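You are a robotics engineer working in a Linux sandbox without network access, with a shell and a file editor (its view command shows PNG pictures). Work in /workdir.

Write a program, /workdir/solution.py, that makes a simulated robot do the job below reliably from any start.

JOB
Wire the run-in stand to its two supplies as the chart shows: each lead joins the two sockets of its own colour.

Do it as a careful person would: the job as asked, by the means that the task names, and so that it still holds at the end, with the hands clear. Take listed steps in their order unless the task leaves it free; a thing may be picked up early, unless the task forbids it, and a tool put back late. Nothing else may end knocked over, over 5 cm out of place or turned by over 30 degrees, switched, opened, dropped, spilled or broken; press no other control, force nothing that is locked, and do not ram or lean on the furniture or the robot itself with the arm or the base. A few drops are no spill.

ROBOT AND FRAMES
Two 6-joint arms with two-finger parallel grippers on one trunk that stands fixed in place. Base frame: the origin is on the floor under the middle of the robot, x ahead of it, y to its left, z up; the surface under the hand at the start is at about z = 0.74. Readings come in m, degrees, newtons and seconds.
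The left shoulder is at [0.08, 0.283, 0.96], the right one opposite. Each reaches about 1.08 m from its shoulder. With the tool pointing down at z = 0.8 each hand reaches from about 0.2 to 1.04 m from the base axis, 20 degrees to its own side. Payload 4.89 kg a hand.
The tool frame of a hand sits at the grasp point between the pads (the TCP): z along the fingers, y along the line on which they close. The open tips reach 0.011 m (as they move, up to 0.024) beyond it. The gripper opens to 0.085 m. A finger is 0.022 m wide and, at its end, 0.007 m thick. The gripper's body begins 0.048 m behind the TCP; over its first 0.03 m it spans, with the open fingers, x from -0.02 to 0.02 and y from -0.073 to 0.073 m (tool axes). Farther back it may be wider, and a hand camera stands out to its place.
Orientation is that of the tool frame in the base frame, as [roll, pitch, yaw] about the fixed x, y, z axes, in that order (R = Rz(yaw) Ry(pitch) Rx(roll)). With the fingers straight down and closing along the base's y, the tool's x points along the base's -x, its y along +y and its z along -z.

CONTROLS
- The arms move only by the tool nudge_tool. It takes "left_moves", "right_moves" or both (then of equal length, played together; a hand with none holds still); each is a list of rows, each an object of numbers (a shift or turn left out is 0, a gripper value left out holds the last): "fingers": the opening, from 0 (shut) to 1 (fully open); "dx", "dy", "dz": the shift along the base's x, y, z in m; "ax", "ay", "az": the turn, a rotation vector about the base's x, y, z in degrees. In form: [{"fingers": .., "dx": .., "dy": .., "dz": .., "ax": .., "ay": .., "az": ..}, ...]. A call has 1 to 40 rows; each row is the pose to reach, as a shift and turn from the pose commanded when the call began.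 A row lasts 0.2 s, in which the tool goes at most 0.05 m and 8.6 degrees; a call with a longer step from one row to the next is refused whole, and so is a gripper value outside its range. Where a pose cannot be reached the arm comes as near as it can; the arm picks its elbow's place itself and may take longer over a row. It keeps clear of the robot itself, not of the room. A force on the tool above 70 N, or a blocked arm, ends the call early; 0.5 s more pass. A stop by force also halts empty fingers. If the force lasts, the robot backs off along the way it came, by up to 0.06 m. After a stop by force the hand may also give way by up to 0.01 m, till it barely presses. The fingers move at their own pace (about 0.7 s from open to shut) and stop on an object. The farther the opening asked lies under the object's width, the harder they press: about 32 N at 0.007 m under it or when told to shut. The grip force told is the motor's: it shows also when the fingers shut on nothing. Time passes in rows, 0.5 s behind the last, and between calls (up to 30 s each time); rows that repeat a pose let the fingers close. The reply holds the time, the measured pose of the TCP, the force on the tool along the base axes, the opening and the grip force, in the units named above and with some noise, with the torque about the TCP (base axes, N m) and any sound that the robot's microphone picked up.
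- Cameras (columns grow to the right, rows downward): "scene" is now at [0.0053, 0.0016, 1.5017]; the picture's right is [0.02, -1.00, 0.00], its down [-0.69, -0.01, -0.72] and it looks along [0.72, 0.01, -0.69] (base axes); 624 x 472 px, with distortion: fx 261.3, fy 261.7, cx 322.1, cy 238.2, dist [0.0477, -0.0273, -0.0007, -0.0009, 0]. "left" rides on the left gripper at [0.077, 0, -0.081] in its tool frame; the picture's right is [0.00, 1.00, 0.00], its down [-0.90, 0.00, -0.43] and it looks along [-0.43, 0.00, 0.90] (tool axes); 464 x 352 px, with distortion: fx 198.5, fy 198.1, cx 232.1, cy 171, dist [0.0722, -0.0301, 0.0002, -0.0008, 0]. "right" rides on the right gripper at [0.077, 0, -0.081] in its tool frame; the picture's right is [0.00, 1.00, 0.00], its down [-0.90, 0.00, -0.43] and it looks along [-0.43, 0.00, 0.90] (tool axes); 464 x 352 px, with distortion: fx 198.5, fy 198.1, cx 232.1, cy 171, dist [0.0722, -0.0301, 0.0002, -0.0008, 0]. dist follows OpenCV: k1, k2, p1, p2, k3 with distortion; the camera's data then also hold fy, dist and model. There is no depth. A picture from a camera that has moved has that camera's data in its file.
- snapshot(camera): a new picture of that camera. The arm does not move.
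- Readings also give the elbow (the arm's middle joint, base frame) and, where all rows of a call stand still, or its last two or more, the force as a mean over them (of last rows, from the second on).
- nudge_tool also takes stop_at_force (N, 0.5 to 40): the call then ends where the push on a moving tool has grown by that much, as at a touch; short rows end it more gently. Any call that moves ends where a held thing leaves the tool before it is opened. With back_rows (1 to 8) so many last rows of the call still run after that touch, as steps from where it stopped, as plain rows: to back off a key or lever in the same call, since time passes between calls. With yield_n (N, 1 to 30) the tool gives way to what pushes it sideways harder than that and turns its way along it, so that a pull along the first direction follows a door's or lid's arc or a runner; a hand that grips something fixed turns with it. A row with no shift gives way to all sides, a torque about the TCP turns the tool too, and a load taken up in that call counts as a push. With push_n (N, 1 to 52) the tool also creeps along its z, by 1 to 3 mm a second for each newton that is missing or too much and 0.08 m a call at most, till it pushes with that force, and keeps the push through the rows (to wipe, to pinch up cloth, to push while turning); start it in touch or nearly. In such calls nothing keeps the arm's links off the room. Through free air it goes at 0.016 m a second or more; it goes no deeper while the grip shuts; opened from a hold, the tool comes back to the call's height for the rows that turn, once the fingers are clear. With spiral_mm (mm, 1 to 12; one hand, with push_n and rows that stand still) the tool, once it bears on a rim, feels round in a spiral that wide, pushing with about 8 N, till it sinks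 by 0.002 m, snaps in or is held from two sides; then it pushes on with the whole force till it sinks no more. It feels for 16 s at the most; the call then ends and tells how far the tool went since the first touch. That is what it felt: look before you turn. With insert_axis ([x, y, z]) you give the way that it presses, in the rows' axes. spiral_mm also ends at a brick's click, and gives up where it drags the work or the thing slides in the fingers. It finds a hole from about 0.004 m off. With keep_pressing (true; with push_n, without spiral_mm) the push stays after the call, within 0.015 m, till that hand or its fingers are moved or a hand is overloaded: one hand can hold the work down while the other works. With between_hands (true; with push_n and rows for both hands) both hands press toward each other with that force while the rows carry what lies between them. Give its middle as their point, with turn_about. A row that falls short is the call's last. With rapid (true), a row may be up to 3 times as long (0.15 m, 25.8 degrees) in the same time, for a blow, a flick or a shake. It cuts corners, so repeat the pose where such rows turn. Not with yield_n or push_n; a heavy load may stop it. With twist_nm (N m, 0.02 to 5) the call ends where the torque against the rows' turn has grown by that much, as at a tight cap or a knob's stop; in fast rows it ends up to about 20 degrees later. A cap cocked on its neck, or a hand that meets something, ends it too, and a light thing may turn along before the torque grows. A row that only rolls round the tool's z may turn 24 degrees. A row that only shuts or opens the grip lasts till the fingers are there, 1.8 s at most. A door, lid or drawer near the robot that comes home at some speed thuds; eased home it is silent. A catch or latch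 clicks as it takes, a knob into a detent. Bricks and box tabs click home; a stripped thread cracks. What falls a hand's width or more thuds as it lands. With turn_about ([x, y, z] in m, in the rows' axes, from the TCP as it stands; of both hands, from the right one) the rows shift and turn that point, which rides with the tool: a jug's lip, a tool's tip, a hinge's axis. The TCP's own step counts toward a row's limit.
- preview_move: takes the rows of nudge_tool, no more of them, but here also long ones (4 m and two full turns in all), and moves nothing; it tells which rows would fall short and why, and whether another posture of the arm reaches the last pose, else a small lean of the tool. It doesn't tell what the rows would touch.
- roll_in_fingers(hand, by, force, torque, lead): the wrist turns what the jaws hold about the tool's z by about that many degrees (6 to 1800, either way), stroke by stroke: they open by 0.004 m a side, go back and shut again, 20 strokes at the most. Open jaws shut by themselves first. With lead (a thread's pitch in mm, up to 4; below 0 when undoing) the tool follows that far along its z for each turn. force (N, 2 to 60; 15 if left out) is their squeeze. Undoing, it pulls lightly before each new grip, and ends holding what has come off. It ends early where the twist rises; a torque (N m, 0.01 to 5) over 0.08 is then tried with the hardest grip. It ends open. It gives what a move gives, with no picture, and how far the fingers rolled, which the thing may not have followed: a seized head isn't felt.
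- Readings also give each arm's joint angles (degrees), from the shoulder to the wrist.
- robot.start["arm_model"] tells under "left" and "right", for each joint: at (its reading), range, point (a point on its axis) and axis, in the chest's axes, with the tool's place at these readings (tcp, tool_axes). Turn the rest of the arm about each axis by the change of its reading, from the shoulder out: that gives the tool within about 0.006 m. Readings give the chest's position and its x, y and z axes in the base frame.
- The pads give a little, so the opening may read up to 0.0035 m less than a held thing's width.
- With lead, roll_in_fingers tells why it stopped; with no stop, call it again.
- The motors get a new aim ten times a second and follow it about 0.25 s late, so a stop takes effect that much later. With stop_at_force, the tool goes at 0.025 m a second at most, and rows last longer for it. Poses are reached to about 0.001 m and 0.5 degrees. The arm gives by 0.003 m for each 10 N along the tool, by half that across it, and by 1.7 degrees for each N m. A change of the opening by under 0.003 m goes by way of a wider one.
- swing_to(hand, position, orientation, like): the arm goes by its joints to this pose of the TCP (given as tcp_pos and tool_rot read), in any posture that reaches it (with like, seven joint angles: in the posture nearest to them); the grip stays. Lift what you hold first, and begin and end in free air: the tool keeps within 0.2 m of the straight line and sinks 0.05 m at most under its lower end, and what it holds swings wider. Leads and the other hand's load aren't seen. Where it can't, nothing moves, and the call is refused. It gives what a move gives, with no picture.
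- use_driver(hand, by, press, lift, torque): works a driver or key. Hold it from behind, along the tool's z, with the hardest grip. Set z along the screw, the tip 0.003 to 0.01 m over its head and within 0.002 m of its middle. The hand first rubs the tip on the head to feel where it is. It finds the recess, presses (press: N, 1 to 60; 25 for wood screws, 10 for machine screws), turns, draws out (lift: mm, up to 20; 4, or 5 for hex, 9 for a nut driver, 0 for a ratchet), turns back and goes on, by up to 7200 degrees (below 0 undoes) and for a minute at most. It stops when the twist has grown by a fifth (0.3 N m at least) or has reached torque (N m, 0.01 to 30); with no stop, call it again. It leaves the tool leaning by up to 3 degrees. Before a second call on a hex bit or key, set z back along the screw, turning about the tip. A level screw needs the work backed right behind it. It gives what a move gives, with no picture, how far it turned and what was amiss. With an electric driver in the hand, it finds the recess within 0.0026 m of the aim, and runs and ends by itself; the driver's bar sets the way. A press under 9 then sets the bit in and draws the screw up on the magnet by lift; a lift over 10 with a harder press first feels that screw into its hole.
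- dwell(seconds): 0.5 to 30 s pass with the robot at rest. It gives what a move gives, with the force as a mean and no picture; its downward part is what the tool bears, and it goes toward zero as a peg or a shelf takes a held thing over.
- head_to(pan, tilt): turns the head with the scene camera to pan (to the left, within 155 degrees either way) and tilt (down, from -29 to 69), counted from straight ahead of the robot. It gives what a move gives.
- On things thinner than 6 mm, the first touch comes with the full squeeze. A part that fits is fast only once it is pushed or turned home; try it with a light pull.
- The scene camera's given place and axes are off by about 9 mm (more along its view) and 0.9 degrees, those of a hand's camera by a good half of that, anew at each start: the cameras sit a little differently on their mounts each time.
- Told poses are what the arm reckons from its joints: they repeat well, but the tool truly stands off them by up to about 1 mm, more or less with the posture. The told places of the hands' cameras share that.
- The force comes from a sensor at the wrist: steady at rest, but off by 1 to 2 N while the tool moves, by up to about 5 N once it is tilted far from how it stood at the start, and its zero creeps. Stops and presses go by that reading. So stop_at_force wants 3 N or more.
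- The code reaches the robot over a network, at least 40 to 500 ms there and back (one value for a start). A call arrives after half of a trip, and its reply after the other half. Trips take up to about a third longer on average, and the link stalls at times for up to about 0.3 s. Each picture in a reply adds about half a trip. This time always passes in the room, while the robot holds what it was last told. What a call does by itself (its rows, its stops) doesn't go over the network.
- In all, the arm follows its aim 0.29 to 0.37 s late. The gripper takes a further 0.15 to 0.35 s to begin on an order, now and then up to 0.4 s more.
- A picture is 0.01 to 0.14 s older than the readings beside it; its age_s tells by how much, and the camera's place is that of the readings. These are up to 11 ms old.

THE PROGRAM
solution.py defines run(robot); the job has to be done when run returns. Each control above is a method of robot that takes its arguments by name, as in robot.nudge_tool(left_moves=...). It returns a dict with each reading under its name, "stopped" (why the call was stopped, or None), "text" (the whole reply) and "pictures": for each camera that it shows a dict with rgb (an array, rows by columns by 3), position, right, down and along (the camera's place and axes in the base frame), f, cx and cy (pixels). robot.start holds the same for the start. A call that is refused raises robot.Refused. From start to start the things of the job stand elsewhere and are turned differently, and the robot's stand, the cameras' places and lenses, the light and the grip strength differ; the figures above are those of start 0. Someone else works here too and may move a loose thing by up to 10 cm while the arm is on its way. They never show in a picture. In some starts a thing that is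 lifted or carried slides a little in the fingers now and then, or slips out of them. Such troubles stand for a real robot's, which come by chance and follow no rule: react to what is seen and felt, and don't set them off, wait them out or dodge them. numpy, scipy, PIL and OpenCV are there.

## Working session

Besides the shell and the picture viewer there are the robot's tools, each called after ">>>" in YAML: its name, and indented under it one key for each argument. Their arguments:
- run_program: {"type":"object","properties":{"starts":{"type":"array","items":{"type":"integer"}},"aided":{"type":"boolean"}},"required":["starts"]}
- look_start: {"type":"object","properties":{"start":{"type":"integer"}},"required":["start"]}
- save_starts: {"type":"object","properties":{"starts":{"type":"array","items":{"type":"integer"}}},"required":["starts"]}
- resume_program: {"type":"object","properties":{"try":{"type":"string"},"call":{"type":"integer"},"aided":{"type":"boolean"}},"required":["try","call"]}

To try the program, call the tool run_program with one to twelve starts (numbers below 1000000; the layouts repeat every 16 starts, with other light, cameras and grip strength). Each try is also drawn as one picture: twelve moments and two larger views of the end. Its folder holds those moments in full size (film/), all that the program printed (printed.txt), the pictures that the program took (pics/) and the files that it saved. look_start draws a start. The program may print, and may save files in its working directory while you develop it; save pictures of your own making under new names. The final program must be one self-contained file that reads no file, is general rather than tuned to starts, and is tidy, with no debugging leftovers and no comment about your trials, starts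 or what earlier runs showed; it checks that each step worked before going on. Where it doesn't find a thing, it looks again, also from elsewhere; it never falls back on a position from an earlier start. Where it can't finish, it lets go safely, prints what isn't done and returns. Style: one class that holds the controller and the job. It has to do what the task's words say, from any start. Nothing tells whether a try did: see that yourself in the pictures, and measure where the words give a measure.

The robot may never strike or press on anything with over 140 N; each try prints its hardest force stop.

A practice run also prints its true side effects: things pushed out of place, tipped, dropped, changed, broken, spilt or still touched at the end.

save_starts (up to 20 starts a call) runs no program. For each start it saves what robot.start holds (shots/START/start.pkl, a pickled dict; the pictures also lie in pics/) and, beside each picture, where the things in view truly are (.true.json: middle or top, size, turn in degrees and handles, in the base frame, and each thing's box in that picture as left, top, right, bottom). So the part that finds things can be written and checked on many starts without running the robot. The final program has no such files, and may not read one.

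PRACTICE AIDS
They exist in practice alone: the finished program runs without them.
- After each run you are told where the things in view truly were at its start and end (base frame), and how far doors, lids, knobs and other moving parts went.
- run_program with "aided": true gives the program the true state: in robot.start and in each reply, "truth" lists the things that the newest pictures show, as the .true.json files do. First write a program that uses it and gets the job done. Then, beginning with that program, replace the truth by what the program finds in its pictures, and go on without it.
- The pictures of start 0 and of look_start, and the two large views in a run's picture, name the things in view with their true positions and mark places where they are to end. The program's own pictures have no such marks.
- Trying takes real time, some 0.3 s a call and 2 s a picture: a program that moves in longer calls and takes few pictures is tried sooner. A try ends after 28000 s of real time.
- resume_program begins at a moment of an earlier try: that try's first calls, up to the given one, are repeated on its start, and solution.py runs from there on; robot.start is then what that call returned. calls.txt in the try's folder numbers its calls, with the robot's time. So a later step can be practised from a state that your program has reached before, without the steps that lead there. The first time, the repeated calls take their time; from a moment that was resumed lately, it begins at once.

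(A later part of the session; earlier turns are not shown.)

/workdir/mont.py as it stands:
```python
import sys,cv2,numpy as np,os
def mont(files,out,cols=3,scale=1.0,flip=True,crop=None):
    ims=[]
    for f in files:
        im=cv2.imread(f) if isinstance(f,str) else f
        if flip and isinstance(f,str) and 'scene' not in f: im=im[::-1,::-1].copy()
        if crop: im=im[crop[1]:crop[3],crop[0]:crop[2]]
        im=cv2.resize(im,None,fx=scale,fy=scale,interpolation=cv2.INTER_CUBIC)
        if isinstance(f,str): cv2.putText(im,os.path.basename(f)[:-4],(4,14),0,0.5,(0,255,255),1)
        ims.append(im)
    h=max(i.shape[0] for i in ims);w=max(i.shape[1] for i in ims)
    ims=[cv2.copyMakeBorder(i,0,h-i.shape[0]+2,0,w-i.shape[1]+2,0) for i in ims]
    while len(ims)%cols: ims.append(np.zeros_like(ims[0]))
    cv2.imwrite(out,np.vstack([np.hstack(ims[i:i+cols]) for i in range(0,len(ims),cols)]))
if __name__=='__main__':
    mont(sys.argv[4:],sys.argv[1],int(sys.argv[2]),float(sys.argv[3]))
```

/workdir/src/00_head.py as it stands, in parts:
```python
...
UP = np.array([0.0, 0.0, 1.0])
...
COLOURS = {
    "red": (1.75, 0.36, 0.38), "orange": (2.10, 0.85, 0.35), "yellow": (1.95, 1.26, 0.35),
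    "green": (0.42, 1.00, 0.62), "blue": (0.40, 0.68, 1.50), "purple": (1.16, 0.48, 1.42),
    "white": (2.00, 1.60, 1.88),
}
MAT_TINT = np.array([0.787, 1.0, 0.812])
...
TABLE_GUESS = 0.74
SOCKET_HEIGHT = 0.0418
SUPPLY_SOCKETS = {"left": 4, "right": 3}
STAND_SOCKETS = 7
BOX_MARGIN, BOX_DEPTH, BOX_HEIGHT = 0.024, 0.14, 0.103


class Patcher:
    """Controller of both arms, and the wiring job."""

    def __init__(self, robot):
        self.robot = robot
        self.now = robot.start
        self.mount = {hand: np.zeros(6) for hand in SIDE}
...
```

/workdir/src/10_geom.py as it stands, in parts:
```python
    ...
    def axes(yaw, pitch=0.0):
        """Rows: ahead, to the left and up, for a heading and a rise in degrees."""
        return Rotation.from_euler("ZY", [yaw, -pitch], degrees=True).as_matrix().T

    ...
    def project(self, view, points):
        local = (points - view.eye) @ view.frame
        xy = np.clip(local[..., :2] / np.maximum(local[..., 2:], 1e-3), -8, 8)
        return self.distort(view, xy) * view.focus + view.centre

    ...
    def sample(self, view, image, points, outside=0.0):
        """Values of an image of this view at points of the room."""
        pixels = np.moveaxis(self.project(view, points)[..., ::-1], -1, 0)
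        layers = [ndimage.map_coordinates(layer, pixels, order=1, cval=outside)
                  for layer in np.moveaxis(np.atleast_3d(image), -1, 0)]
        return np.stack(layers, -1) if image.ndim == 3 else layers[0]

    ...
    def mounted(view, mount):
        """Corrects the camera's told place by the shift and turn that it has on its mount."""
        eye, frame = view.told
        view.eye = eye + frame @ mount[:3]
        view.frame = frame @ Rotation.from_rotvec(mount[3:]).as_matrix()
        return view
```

View /workdir/tmp/a.png

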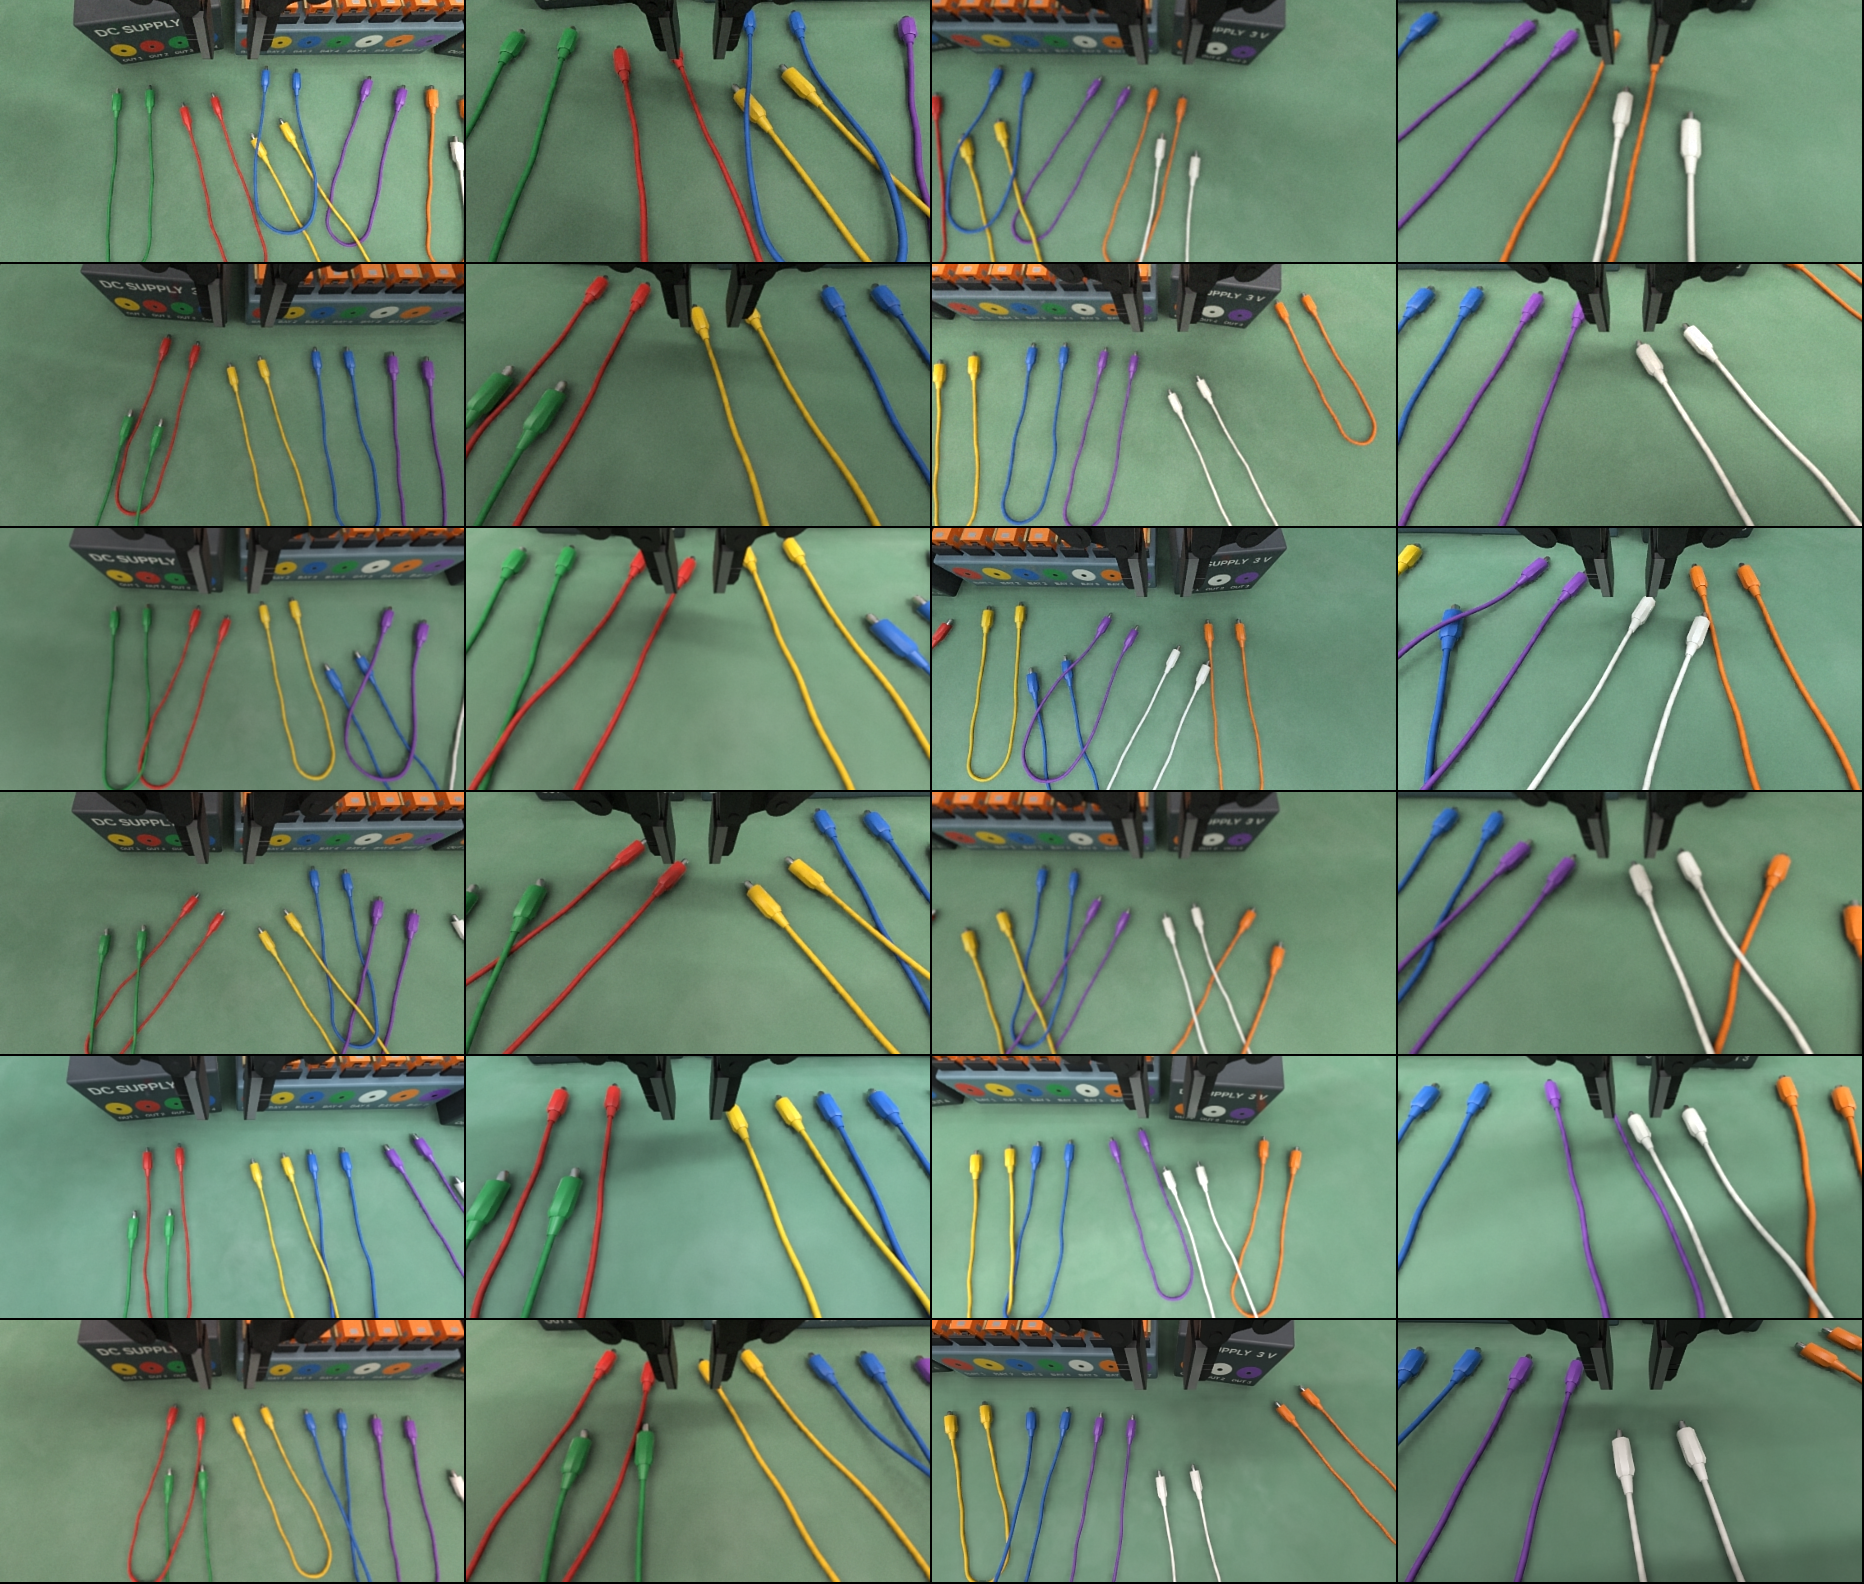

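```bash
cd /workdir; sed -i 's/^SOCKET_HEIGHT = 0.0418/SOCKET_HEIGHT = 0.0415/' src/00_head.py
python3 - <<'EOF'
s=open('/workdir/src/00_head.py').read()
s=s.replace('''BOX_MARGIN, BOX_DEPTH, BOX_HEIGHT = 0.024, 0.14, 0.103
''','''BOX_MARGIN, BOX_DEPTH, BOX_HEIGHT = 0.024, 0.14, 0.103

# A plug as (distance ahead of the body's front, radius) along its axis.
PLUG_RADIUS, BARREL = 0.006, 0.0105
BODY = ((0.0, 0.006), (-0.021, 0.006), (-0.026, 0.0042))
SLEEVE = ((-0.026, 0.0036), (-0.0355, 0.0025))
TAIL = ((-0.0355, 0.0018), (-0.042, 0.0018))
PIN = ((BARREL, 0.003), (0.0, 0.003))
''')
open('/workdir/src/00_head.py','w').write(s)
EOF
cat > src/30_leads.py <<'EOF'
    # ---------------------------------------------------------------- seeing the leads

    @staticmethod
    def finger_parts(gap):
        """Corner points of the gripper's convex parts in the tool's axes."""
        tip = FINGER_TIP - 0.0133 * (gap / 0.085) ** 3
        inner = gap / 2
        slabs = [[(0.011, inner, inner + 0.007, tip), (0.011, inner, inner + 0.007, tip - 0.0375)],
                 [(0.0075, inner + 0.006, inner + 0.011, tip - 0.004), (0.0085, inner + 0.006, inner + 0.015, tip - 0.012),
                  (0.0135, inner + 0.002, inner + 0.02, tip - 0.036)],
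                 [(0.0195, inner + 0.002, inner + 0.016, tip - 0.038), (0.0195, 0.008, 0.03, -0.08),
                  (0.0135, inner, inner + 0.03, tip - 0.04), (0.0135, 0.03, 0.055 + 0.2 * gap, -0.05)]]
        parts = [np.array([(sx * x, sy * y, z) for x, *ys, z in slab for y in ys for sx in (-1, 1)])
                 for slab in slabs for sy in (-1, 1)]
        return parts + [np.array([(x, y, z) for x in (-0.02, 0.02) for y in (-0.03, 0.03) for z in (-0.05, -0.08)])]

    def box_corners(self, box, hand):
        ahead, left, _ = self.axes(box.yaw)
        foot = np.r_[box.place[:2], self.table[hand]]
        return np.array([foot + a * ahead + b * left + c * UP for a in (0, BOX_DEPTH)
                         for b in (-box.half, box.half) for c in (0, BOX_HEIGHT)])

    def silhouette(self, view, parts, margin=0):
        """Mask of the pixels that these convex parts of the room cover."""
        mask = np.zeros(view.rgb.shape[:2], np.uint8)
        for points in parts:
            between = (points[:, None] + points[None]).reshape(-1, 3) / 2
            hull = cv2.convexHull(np.round(self.project(view, between)).astype(np.int32))
            cv2.fillConvexPoly(mask, hull, 1)
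        return cv2.dilate(mask, np.ones((2 * margin + 1,) * 2, np.uint8)) > 0

    def paint(self, view):
        """Adds to a view how strongly each pixel has each lead's colour, and which pixels hand and boxes hide."""
        place, turn = view.tool
        view.fingers = self.silhouette(view, [place + part @ turn.T for part in self.finger_parts(view.gap)], 1)
        view.hidden = view.fingers | self.silhouette(view, [self.box_corners(b, view.hand) for b in self.boxes.values()], 1)
        rgb = cv2.GaussianBlur(view.rgb, (0, 0), 0.6)
        tint = rgb / np.maximum(rgb[..., 1:2], 1)
        matlike = ~view.hidden & (np.abs(tint - MAT_TINT).max(2) < 0.13) & (tint[..., ::2].max(2) < 0.92)
        mat = np.median(rgb[matlike if matlike.sum() > 500 else ~view.hidden], 0)
        ratio = rgb / mat
        bright = ratio.mean(2)
        chroma = (ratio - bright[..., None]) / (bright[..., None] + 0.08)
        matlike = ~view.hidden & (np.linalg.norm(chroma, axis=2) < 0.07) & (bright < 1.45)
        level = ((cv2.GaussianBlur(bright * matlike, (0, 0), 9) + 1e-4)
                 / (cv2.GaussianBlur(matlike.astype(np.float32), (0, 0), 9) + 1e-4))
        names = [name for name in COLOURS if name != "white"]
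        hues = np.array([np.array(COLOURS[name]) / np.mean(COLOURS[name]) - 1 for name in names])
        sizes = np.linalg.norm(hues, axis=1)
        along = chroma @ (hues / sizes[:, None]).T
        nearest = along.argmax(2)
        view.colours = {name: np.where(nearest == k, along[..., k] / sizes[k], 0).astype(np.float32)
                        for k, name in enumerate(names)}
        pale = np.clip((0.33 - np.linalg.norm(chroma, axis=2)) / 0.1, 0, 1)
        white = pale * np.clip((np.minimum(ratio[..., 0], ratio[..., 2]) / level - 1.05) / 0.65, 0, 1)
        for name in names:
            view.colours[name] *= 1 - white
        view.colours["white"] = white.astype(np.float32)
        return view

    @staticmethod
    def others(view, colour):
        return np.max([layer for name, layer in view.colours.items() if name != colour], 0)

    def plug_points(self, place, yaw, pitch, shape):
        """Corners of one eight-sided part of a plug."""
        angles = (np.arange(8) + 0.5) * np.pi / 4
        corners = [(s, r * np.cos(a) / np.cos(np.pi / 8), r * np.sin(a) / np.cos(np.pi / 8))
                   for s, r in shape for a in angles]
        return place + np.array(corners) @ self.axes(yaw, pitch)

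    def outside(self, view, pixels, pose, shapes):
        """How far these pixels lie outside the picture of a plug's parts; pose is place, heading and rise."""
        nearest = np.inf
        for shape in shapes:
            corners = self.project(view, self.plug_points(pose[:3], pose[3], pose[4], shape))
            hull = corners[cv2.convexHull(corners.astype(np.float32), returnPoints=False).ravel()]
            edges = np.roll(hull, -1, 0) - hull
            normals = edges[:, ::-1] * (1, -1) / np.maximum(np.linalg.norm(edges, axis=1, keepdims=True), 1e-9)
            nearest = np.minimum(nearest, (pixels @ normals.T - (hull * normals).sum(1)).max(1))
        return nearest

    def plug_patch(self, view, colour, pose, hidden):
        """The usable pixels round a plug, and how much of its colour they have."""
        middle = pose[:3] - 0.018 * self.axes(pose[3], pose[4])[0]
        scale = view.focus[0] / max((middle - view.eye) @ view.frame[:, 2], 0.03)
        reach = int(0.045 * scale) + 4
        u, v = np.round(self.project(view, middle)).astype(int)
        height, width = hidden.shape
        rows, cols = np.meshgrid(np.arange(max(v - reach, 0), min(v + reach, height)),
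                                 np.arange(max(u - reach, 0), min(u + reach, width)), indexing="ij")
        rows, cols = rows.ravel(), cols.ravel()
        pixels = np.c_[cols, rows].astype(float)
        if not len(pixels):
            return None
        distance = self.outside(view, pixels, pose, (BODY, SLEEVE))
        own = view.colours[colour][rows, cols]
        usable = (distance < 0.003 * scale + 1.5) & ~hidden[rows, cols]
        usable &= (self.others(view, colour)[rows, cols] < 0.35) | (own > 0.3)
        core = distance < -0.8
        if (usable & core).sum() < 12:
            return None
        full = max(np.percentile(own[usable & core], 50), 0.5)
        return SimpleNamespace(view=view, pixels=pixels[usable], own=np.clip(own[usable] / full, 0, 1),
                               seen=(usable & core).sum() / core.sum())

    def patch_misses(self, patch, pose):
        distance = self.outside(patch.view, patch.pixels, pose, (BODY, SLEEVE, TAIL))
        return 0.5 - 0.5 * np.tanh(distance / 1.1) - patch.own

    def fit_plug(self, views, colour, pose, loose=1.0):
        """Fits a plug that lies on or near the table to its outlines in these views."""
        rest = self.table[views[0].hand] + PLUG_RADIUS
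        for _ in range(2):
            patches = [p for p in (self.plug_patch(v, colour, pose, v.hidden) for v in views) if p]
            if not patches:
                return None

            def misses(x):
                return np.concatenate([self.patch_misses(p, x) for p in patches]
                                      + [[(x[2] - rest) / (0.002 * loose), x[4] / (6 * loose)]])

            pose = self.solve(misses, pose, np.array([1e-4, 1e-4, 1e-4, 0.3, 0.3]))
        misfit = max(np.sum(self.patch_misses(p, pose) ** 2) / max(np.sum(p.own), 1) for p in patches)
        return SimpleNamespace(colour=colour, pose=pose, place=pose[:3], yaw=(pose[3] + 180) % 360 - 180, pitch=pose[4],
                               misfit=misfit, seen=patches[-1].seen if patches[-1].view is views[-1] else 0.0)

    @staticmethod
    def solve(misses, start, steps):
        """Damped least squares by finite differences of the given steps."""
        x, now = np.array(start, float), misses(start)
        for _ in range(10):
            slopes = np.stack([misses(x + step) - now for step in np.diag(steps)], 1)
            normal = slopes.T @ slopes
            move = -np.linalg.solve(normal + 1e-4 * np.eye(len(x)) * (1 + normal), slopes.T @ now)
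            move /= max(np.abs(move).max() / 25, 1)
            x = x + move * steps
            now = misses(x)
            if np.abs(move).max() < 0.5:
                break
        return x

    def find_plugs(self, view, colour):
        """The plugs of this colour that lie on the table in a view, best first."""
        rest = self.table[view.hand] + PLUG_RADIUS
        own = np.clip(view.colours[colour] / 0.75, 0, 1) * ~view.hidden
        own_or_covered = np.maximum(own, 0.5 * ((self.others(view, colour) > 0.4) | view.hidden))
        xs, ys = np.meshgrid(np.arange(-0.3, 0.3, 0.0015), np.arange(-0.36, 0.36, 0.0015), indexing="ij")
        grid = np.stack([xs + view.eye[0], ys + view.eye[1], np.full_like(xs, rest)], -1)
        thick = ndimage.gaussian_filter(self.sample(view, own, grid), 2.6)
        peaks = grid[(thick == ndimage.maximum_filter(thick, 7)) & (thick > 0.5)]
        inside = [(s, t) for s in np.arange(-0.021, 0, 0.003) for t in (-0.004, 0, 0.004)]
        inside += [(s, 0) for s in np.arange(-0.042, -0.022, 0.002)]
        beside = [(s, t) for s in np.arange(-0.021, 0, 0.006) for t in (-0.0105, 0.0105)]
        beside += [(s, t) for s in (-0.036, -0.04) for t in (-0.0065, 0.0065)]
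        beside += [(s, t) for s in (0.007, 0.01, 0.013) for t in (-0.002, 0, 0.002)]
        yaws = np.arange(-180, 180, 10)
        frames = np.array([self.axes(yaw)[:2] for yaw in yaws])
        fronts = np.array([(s, t) for s in (0.006, 0.009, 0.012, 0.015, 0.018) for t in (-0.002, 0, 0.002)])
        plugs = []
        for peak in peaks:
            places = peak + np.einsum("fk,ykd->yfd", fronts, frames)
            score = sum(sign * self.sample(view, own_or_covered,
                                           places[:, :, None] + np.einsum("pk,ykd->ypd", points, frames)[:, None], 0.5).mean(2)
                        for sign, points in ((1, inside), (-1, beside)))
            i, k = np.unravel_index(score.argmax(), score.shape)
            if score[i, k] > 0.4 and all(np.linalg.norm(p.place - places[i, k]) > 0.006 for p in plugs):
                plug = self.fit_plug([view], colour, np.r_[places[i, k], yaws[i], 0.0], loose=0.1)
                if plug and plug.misfit < 0.3 and plug.seen > 0.35:
                    plugs.append(plug)
        best = []
        for plug in sorted(plugs, key=lambda p: p.misfit / p.seen):
            if all(np.linalg.norm(self.middle(plug) - self.middle(other)) > 0.011 for other in best):
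                best.append(plug)
        return best

    def middle(self, plug):
        return plug.place - 0.012 * self.axes(plug.yaw, plug.pitch)[0]

EOF
sed -i 's/^PIN = .*/&\n\n# The gripper (m).\nFINGER_TIP = 0.0243/' src/00_head.py
cat > off.py <<'EOF'
import sys,pickle,glob,json,types,numpy as np,cv2
from types import SimpleNamespace as NS
np.set_printoptions(precision=4,suppress=True,linewidth=200)
def build(extra=''):
    return ''.join(open(f).read() for f in sorted(glob.glob('/workdir/src/[0-9]*.py')))+extra
S=types.ModuleType('S');exec(compile(build(),'all','exec'),S.__dict__)
def load(run,state=None):
    j=S.Patcher(NS(start={}))
    for k,v in pickle.load(open((state or run)+'/state.pkl','rb')).items(): setattr(j,k,v)
    V=[]
    for d in pickle.load(open(run+'/log.pkl','rb')):
        v=NS(**d);v.rgb=v.rgb.astype(np.float32);j.mounted(v,j.mount[v.hand]);V.append(v)
    return j,V
PAL=dict(red=(0,0,255),orange=(0,140,255),yellow=(0,255,255),green=(0,255,0),blue=(255,80,0),purple=(255,0,200),white=(255,255,255))
def seg(v):
    im=sum(np.clip(v.colours[c],0,1)[...,None]*np.array(PAL[c]) for c in PAL)
    im=np.clip(im,0,255);im[v.hidden]=im[v.hidden]*0.5+50
    return im.astype(np.uint8)
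def draw(j,v,plugs,sc=2,base=None):
    im=cv2.resize(v.rgb[:,:,::-1].astype(np.uint8) if base is None else base,None,fx=sc,fy=sc,interpolation=cv2.INTER_CUBIC)
    for p in plugs:
        for sh in (S.BODY,S.SLEEVE,S.PIN):
            c=j.project(v,j.plug_points(p.place,p.yaw,p.pitch,sh))
            cv2.polylines(im,[cv2.convexHull(np.round(((c+.5)*sc-.5)*16).astype(np.int32))],True,(0,0,0),1,cv2.LINE_AA,4)
    return im[::-1,::-1].copy()
EOF
cat > tmp/t.py <<'EOF'
import sys,time;sys.path.insert(0,'/workdir')
from off import *
from mont import mont
ims=[]
for s in (3,8,10,13,25,2):
    j,V=load(f'runs/008_start{s}')
    T=[t for c in ('scene','left','right') for t in json.load(open(f'shots/{s}/pics/000_{c}.true.json'))['things'] if 'plug' in t['name']]
    P=[v for v in V if v.tag.startswith('run')]
    for i,v in enumerate(P):
        t0=time.time();j.paint(v);pl=[p for c in S.COLOURS for p in j.find_plugs(v,c)]
        out=[]
        for p in pl:
            c=p.place-0.0125*j.axes(p.yaw)[0]
            ts=[t for t in T if t['name'].startswith(p.colour)]
            e=''
            if ts:
                t=min(ts,key=lambda t:np.linalg.norm(c-t['centre']));d=j.axes(p.yaw)@(c-t['centre'])*1000;e=f"({d[0]:.0f},{d[1]:.0f},{p.yaw-t['yaw']-90:.0f})"
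            out.append(f'{p.colour[0]}{p.misfit:.2f}/{p.seen:.1f}{e}')
        if i in (0,2,4,6):
            print(s,i,f'{time.time()-t0:.1f}s',*out)
            ims.append(draw(j,v,[],1,seg(v))[90:])
mont(ims,'tmp/a.png',4,1.0)
EOF
python3 tmp/t.py
```

```text
3 0 0.6s r0.02/1.0(0,-1,1) r0.02/1.0(1,-0,0) o0.01/1.0 o0.03/1.0 y0.05/1.0(1,-0,-1) y0.15/1.0(-10,-2,-4) g0.02/1.0(1,-0,-0) g0.03/1.0(0,-1,0) b0.02/1.0(1,-1,-0) b0.02/1.0(1,-1,0) p0.01/1.0(1,0,-0) p0.01/1.0(1,0,-0) w0.03/1.0
3 2 0.7s r0.01/1.0(0,-1,0) r0.15/0.5(-6,-0,-0) y0.03/1.0(1,-0,-0) y0.12/0.8(0,-0,1) g0.01/1.0(0,-0,1) g0.02/1.0(0,-1,0) b0.08/1.0(1,1,180) p0.02/1.0(1,0,-0)
3 4 0.6s r0.01/1.0(0,1,2) o0.04/1.0 o0.05/1.0 y0.03/1.0(-1,-0,2) y0.05/1.0(-5,-2,-2) b0.01/1.0(-0,-0,2) b0.02/1.0(-1,-0,2) p0.02/1.0(0,0,2) p0.02/1.0(0,-0,1) w0.03/1.0 w0.04/1.0
3 6 0.5s o0.21/0.6 b0.02/1.0(-1,-0,2) p0.11/1.0(3,0,184) p0.11/0.9(6,1,179) w0.01/1.0 w0.02/1.0
8 0 0.5s r0.02/1.0(0,1,0) r0.02/1.0(1,1,2) y0.04/1.0(0,0,1) y0.06/1.0(0,1,1) g0.01/1.0(-0,0,1) g0.03/1.0(-1,-0,1) b0.02/1.0(1,1,-1) b0.02/1.0(1,1,-0) p0.01/1.0(1,2,-0) p0.01/1.0(1,1,-0)
8 2 1.1s r0.01/1.0(0,1,1) r0.13/0.8(5,-1,180) y0.12/1.0(6,0,-183) y0.14/0.7(-10,1,1) g0.05/1.0(0,-1,-0) g0.05/1.0(0,-0,1) b0.01/1.0(-0,1,-0) b0.01/1.0(0,1,-1)
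8 4 1.3s o0.02/1.0 o0.03/1.0 y0.03/1.0(0,1,2) y0.03/1.0(1,1,2) y0.15/1.0(-158,39,13) y0.24/1.0(132,24,-192) b0.01/1.0(-0,2,1) b0.01/1.0(-0,2,1) p0.01/1.0(0,1,1) p0.02/1.0(-0,2,1) w0.05/1.0 w0.06/1.0
8 6 0.9s o0.07/1.0 o0.11/1.0 b0.01/1.0(0,2,1) b0.01/1.0(1,3,1) p0.10/1.0(2,-1,180) w0.02/1.0 w0.02/1.0
10 0 0.7s r0.02/1.0(-1,-0,1) r0.02/1.0(-1,0,1) y0.04/1.0(-0,1,-0) y0.05/1.0(-1,0,0) g0.03/1.0(-0,-0,2) g0.04/1.0(-0,-1,2) b0.01/1.0(-1,1,0) b0.02/0.8(-0,1,-1) p0.01/1.0(-1,-0,-0) p0.01/1.0(-1,1,-0) p0.18/0.6(-85,5,-0)
10 2 1.6s r0.01/0.8(-1,0,1) r0.20/0.6(-11,-1,-0) y0.16/0.8(8,-2,-179) g0.02/1.0(-1,-0,1) g0.02/1.0(-1,-1,1) b0.02/1.0(-0,2,-0) b0.04/1.0(-9,-8,96)
10 4 0.8s r0.01/1.0(-0,3,2) o0.02/1.0 o0.03/1.0 y0.02/1.0(2,1,2) y0.02/1.0(2,2,2) b0.02/1.0(2,2,1) b0.02/0.8(2,1,0) p0.01/1.0(0,2,1) p0.02/1.0(1,2,1) p0.17/0.6(83,5,169) w0.04/1.0 w0.04/1.0
10 6 0.9s o0.01/1.0 o0.11/0.9 y0.01/1.0(2,3,3) b0.01/0.8(2,2,0) p0.10/1.0(3,-2,182) p0.12/0.9(5,-3,181) w0.02/1.0 w0.14/0.9
13 0 0.6s r0.02/1.0(2,-0,0) r0.02/1.0(2,-0,0) y0.04/1.0(-0,-1,0) y0.05/1.0(-1,-1,-0) g0.02/1.0(0,-1,1) g0.04/1.0(1,-2,-0) b0.01/1.0(0,-1,-0) b0.02/1.0(1,-1,-0) p0.01/1.0(1,0,-0) p0.01/1.0(1,0,-0) w0.08/1.0
13 2 0.7s r0.01/1.0(1,-0,1) r0.11/0.9(4,1,179) y0.02/1.0(-1,0,0) y0.02/1.0(-1,0,0) g0.04/1.0(-0,-1,1) g0.07/1.0(-9,8,-101) b0.01/1.0(-1,-0,-0) b0.01/1.0(-0,-1,-1)
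13 4 0.5s o0.03/1.0 o0.04/1.0 y0.03/1.0(1,-1,2) y0.03/1.0(0,-1,1) b0.02/1.0(2,-1,2) b0.02/1.0(2,-1,1) p0.02/1.0(2,0,2) p0.03/1.0(2,0,1) w0.03/1.0 w0.04/1.0
13 6 0.9s o0.01/1.0 o0.02/1.0 b0.01/1.0(3,-0,1) b0.01/1.0(2,-0,1) p0.01/1.0(2,0,2) p0.01/1.0(2,1,1) w0.01/1.0 w0.01/1.0
25 0 0.5s r0.01/1.0(1,0,1) r0.01/1.0(1,1,0) y0.04/1.0(1,1,0) y0.05/1.0(2,0,0) g0.02/1.0(1,0,-0) g0.02/1.0(2,0,1) b0.02/1.0(2,1,-1) b0.02/1.0(1,1,-0) p0.01/1.0(2,1,-1) p0.01/1.0(2,2,-0) w0.09/1.0
25 2 1.3s r0.01/1.0(1,-0,1) r0.09/0.9(0,-0,-179) y0.02/1.0(1,1,1) y0.12/0.9(4,-0,-180) g0.04/0.9(1,-1,-0) g0.06/1.0(2,-0,0) b0.01/1.0(1,2,-0) b0.01/1.0(0,1,0)
25 4 0.8s o0.03/1.0 o0.03/1.0 y0.02/1.0(1,-1,2) y0.03/1.0(1,-1,3) b0.01/1.0(0,-1,1) b0.01/1.0(1,-1,1) p0.02/1.0(1,-1,0) p0.02/1.0(1,-1,1) w0.03/1.0 w0.04/1.0
25 6 0.5s o0.02/1.0 o0.02/1.0 b0.01/1.0(1,-1,1) b0.01/1.0(0,-0,1) p0.08/0.9(2,1,-176) w0.01/1.0 w0.02/1.0
2 0 0.6s r0.02/1.0(1,1,1) r0.02/1.0(1,0,1) y0.05/1.0(1,0,-0) y0.07/1.0(2,0,1) g0.02/1.0(0,1,0) g0.03/1.0(-0,-0,0) b0.02/1.0(1,-0,1) b0.02/1.0(1,0,7) b0.15/1.0(172,-30,-170) b0.16/1.0(-125,27,8) p0.01/1.0(1,1,-0) p0.01/1.0(1,1,-0) w0.04/1.0
2 2 1.3s r0.11/0.9(5,-0,179) r0.24/0.7(7,-1,-175) y0.01/0.4(2,1,-1) y0.08/0.8(-10,1,1) g0.05/1.0(0,-0,-0) g0.06/1.0(0,0,-0) b0.01/1.0(0,0,2) b0.01/1.0(1,1,8) p0.01/1.0(1,1,-2)
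2 4 1.3s o0.02/1.0 o0.02/1.0 y0.02/1.0(1,-2,1) y0.02/1.0(2,-2,2) b0.01/1.0(2,-1,8) b0.01/1.0(2,-1,3) p0.01/1.0(2,-0,1) p0.02/1.0(1,-0,1) w0.05/1.0 w0.05/1.0
2 6 0.8s o0.02/1.0 o0.22/1.0 b0.01/1.0(2,-1,2) b0.01/1.0(2,-1,7) p0.01/1.0(1,-0,1) p0.15/0.8(4,-0,182) w0.02/1.0 w0.03/1.0
```

View /workdir/tmp/a.png

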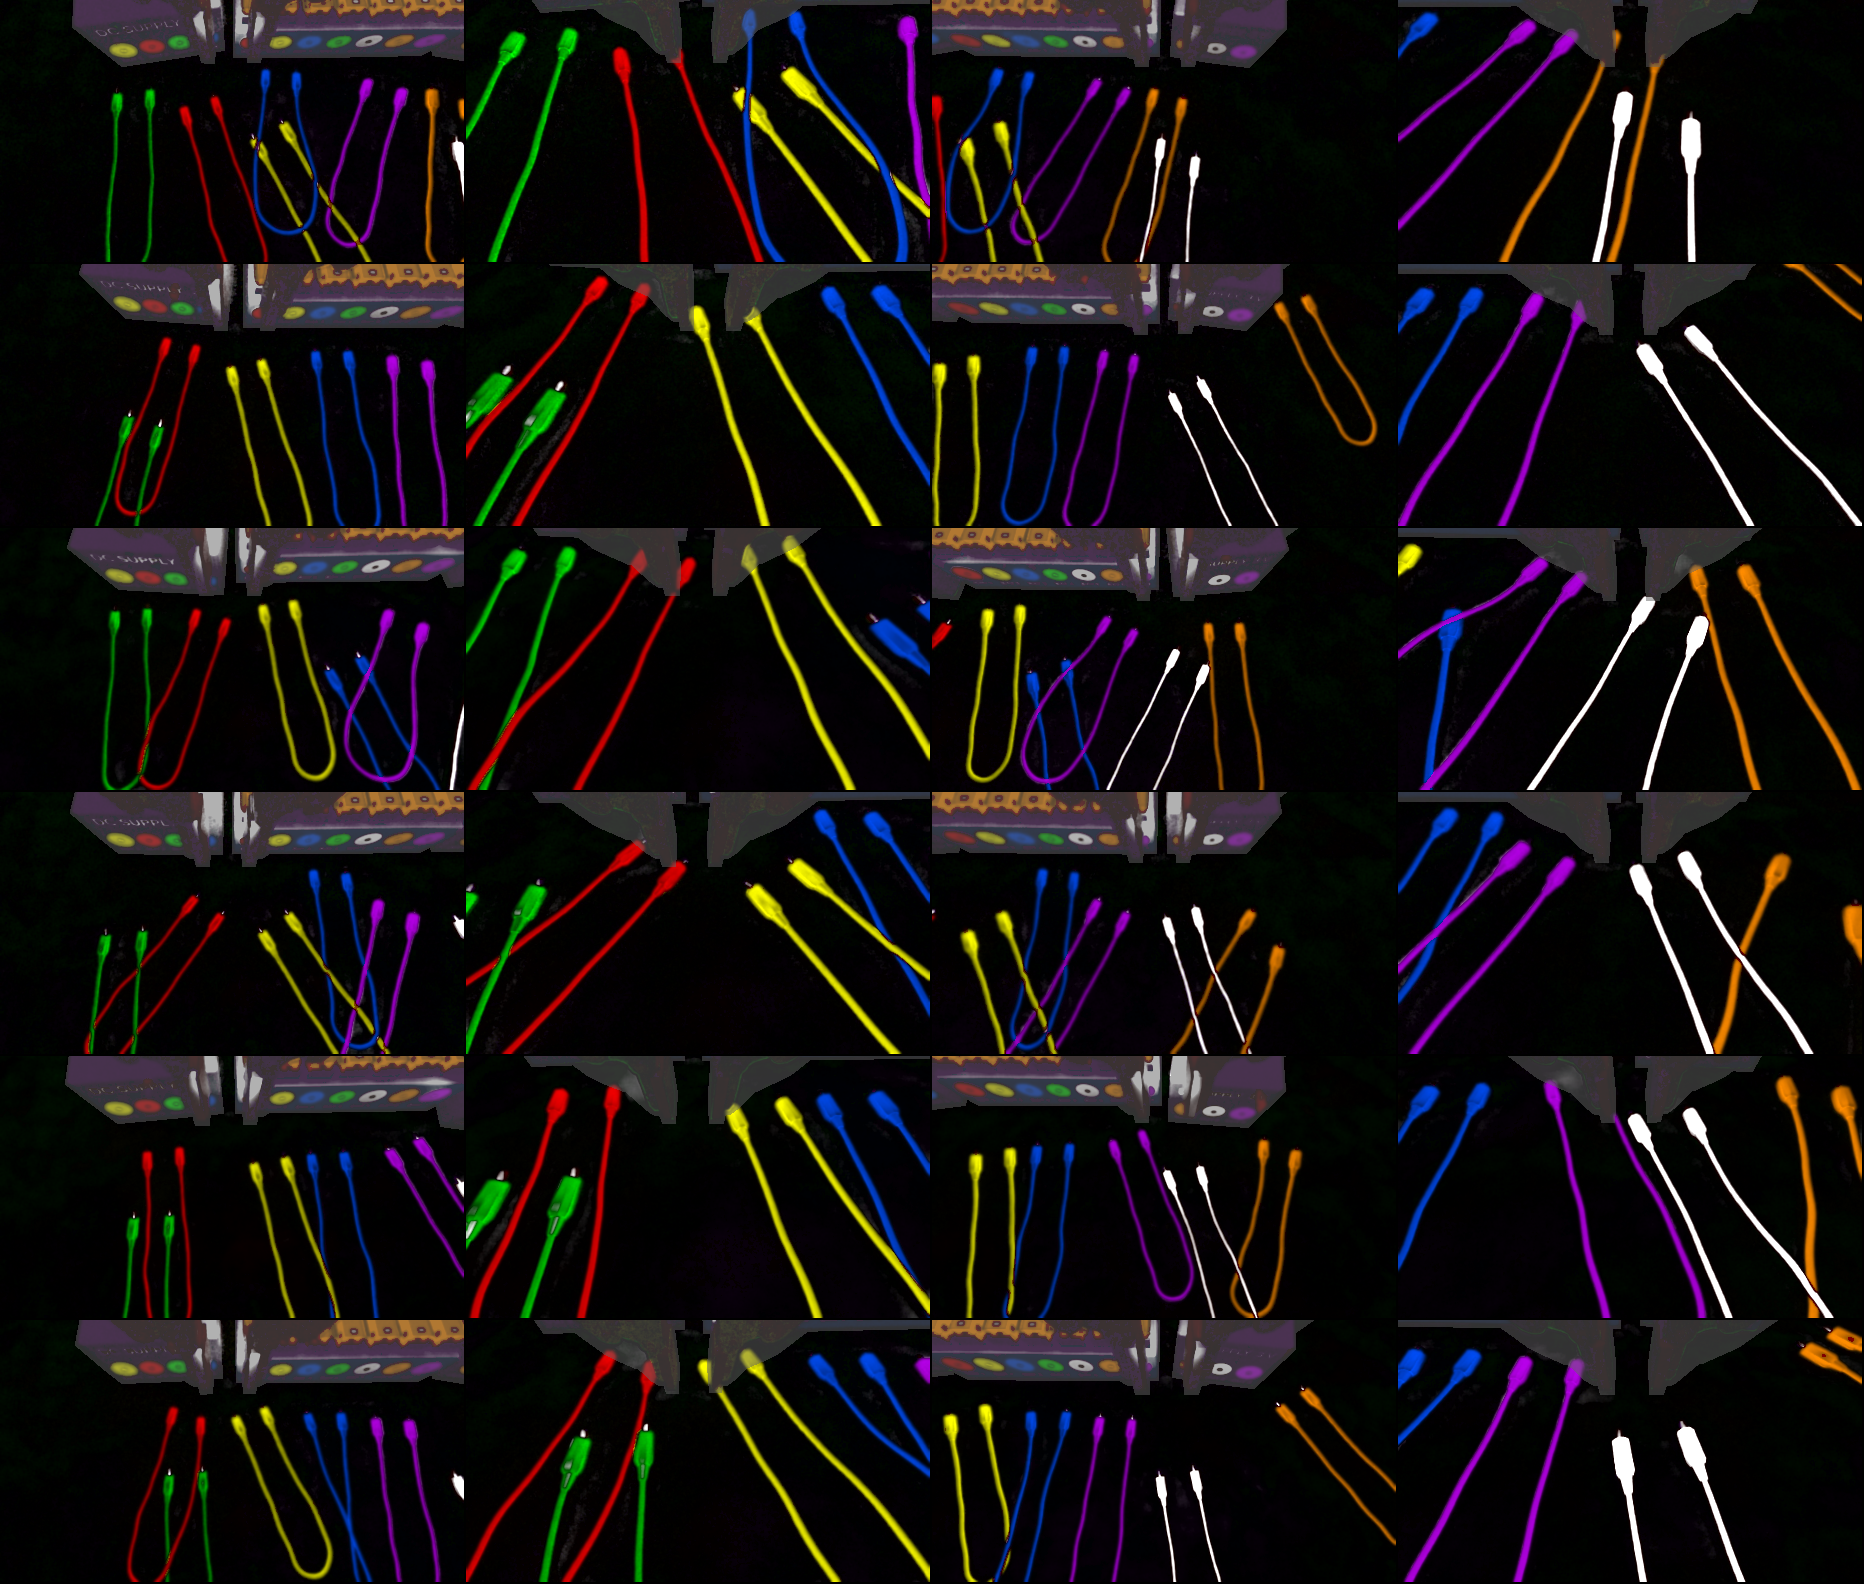

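```bash
cd /workdir; python3 - <<'EOF'
import pickle,json,glob
names={}
for r in ('004','005','006'):
    for p in pickle.load(open(f'runs/{r}_start1/log.pkl','rb')):
        T=p['truth'];T=T['things'] if isinstance(T,dict) else T
        for t in T or []: names.setdefault(t['name'],t)
        print(len(T or []),end=' ')
print(list(names))
for n,t in names.items():
    if 'lead' not in n and 'plug' not in n: print(t)
s=open('src/30_leads.py').read()
a=s.index('        place, turn = view.tool\n        view.fingers');b=s.index('        rgb = cv2.GaussianBlur')
s=s[:a]+'''        place, turn = view.tool
        hand = self.silhouette(view, [place + part @ turn.T for part in self.finger_parts(view.gap)], 1)
        view.boxes = self.silhouette(view, [self.box_corners(b, view.hand) for b in self.boxes.values()], 1)
        view.hidden = hand | view.boxes
'''+s[b:]
a=s.index('        view.colours = {name');b=s.index('        pale =')
s=s[:a]+'''        view.colours = {}
        for k, name in enumerate(names):
            part = np.clip(np.where(nearest == k, along[..., k] / sizes[k], 0), 0, 1)
            view.colours[name] = (part / (part + (1 - part) * np.mean(COLOURS[name]))).astype(np.float32)
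'''+s[b:]
s=s.replace('''        view.colours["white"] = white.astype(np.float32)
''','''        view.colours["white"] = white.astype(np.float32)
        dull = (bright < 0.68) & (self.others(view, None) < 0.45)
        view.fingers = hand & (cv2.dilate(dull.astype(np.uint8), np.ones((3, 3), np.uint8)) > 0)
        view.hidden = view.fingers | view.boxes
''')
s=s.replace('''        usable &= (self.others(view, colour)[rows, cols] < 0.35) | (own > 0.3)
''','''        usable &= ndimage.maximum_filter(self.others(view, colour) * (view.colours[colour] < 0.2), 3)[rows, cols] < 0.45
''')
open('src/30_leads.py','w').write(s)
s=open('tmp/t.py').read()
s=s.replace("print(s,i,f'{time.time()-t0:.1f}s',*out)","print(s,i,f'{time.time()-t0:.1f}s',len(out),*[o for o,p in zip(out,pl) if p.misfit>0.045])")
open('tmp/t.py','w').write(s)
EOF
python3 tmp/t.py
```

```text
16 16 16 16 16 16 16 16 16 16 16 16 16 16 16 16 16 16 16 16 16 16 16 16 16 ['green lead', 'green plug', 'red lead', 'red plug', 'yellow lead', 'yellow plug', 'blue lead', 'blue plug', 'purple lead', 'purple plug', 'white lead', 'white plug']
3 0 0.8s 13 y0.05/1.0(1,-0,-1) y0.11/0.9(-10,-2,-5)
3 2 0.9s 9 r0.05/0.4(-4,-0,-0) y0.06/0.7(0,-0,1) b0.06/0.9(5,1,173)
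3 4 0.8s 12 y0.05/0.9(-5,-1,-1) b0.28/0.6(-126,77,26)
3 6 0.6s 6 o0.13/0.5
8 0 0.5s 10 y0.05/1.0(0,1,1)
8 2 1.4s 9 r0.30/0.5(-122,21,8) y0.20/0.7(8,1,-185)
8 4 0.7s 10 w0.05/1.0 w0.06/1.0
8 6 1.0s 8 o0.09/1.0 o0.11/1.0 p0.14/0.9(5,-2,185)
10 0 0.7s 11 p0.16/0.5(-85,4,-1)
10 2 1.7s 8 r0.11/0.9(7,-1,186) y0.08/0.8(11,1,168) y0.11/1.0(4,-2,-181)
10 4 0.6s 12 p0.16/0.4(83,5,170)
10 6 0.8s 8 p0.11/1.0(4,-3,182)
13 0 0.6s 12 p0.28/0.7(-78,10,5) w0.08/1.0
13 2 1.0s 8 g0.09/0.9(-11,8,-119)
13 4 0.5s 10
13 6 1.1s 8
25 0 0.5s 11 w0.09/1.0
25 2 1.2s 8 y0.11/0.9(2,-0,-182) g0.05/1.0(2,-1,0)
25 4 0.5s 10
25 6 0.6s 7
2 0 0.6s 13 y0.06/1.0(1,0,1) b0.15/1.0(-125,27,9) b0.16/1.0(173,-30,-170)
2 2 1.3s 9 y0.12/1.0(4,-0,-180) g0.05/1.0(0,-0,0) g0.05/1.0(0,0,-1)
2 4 0.8s 10 w0.05/1.0 w0.05/1.0
2 6 0.7s 8 o0.24/1.0
```

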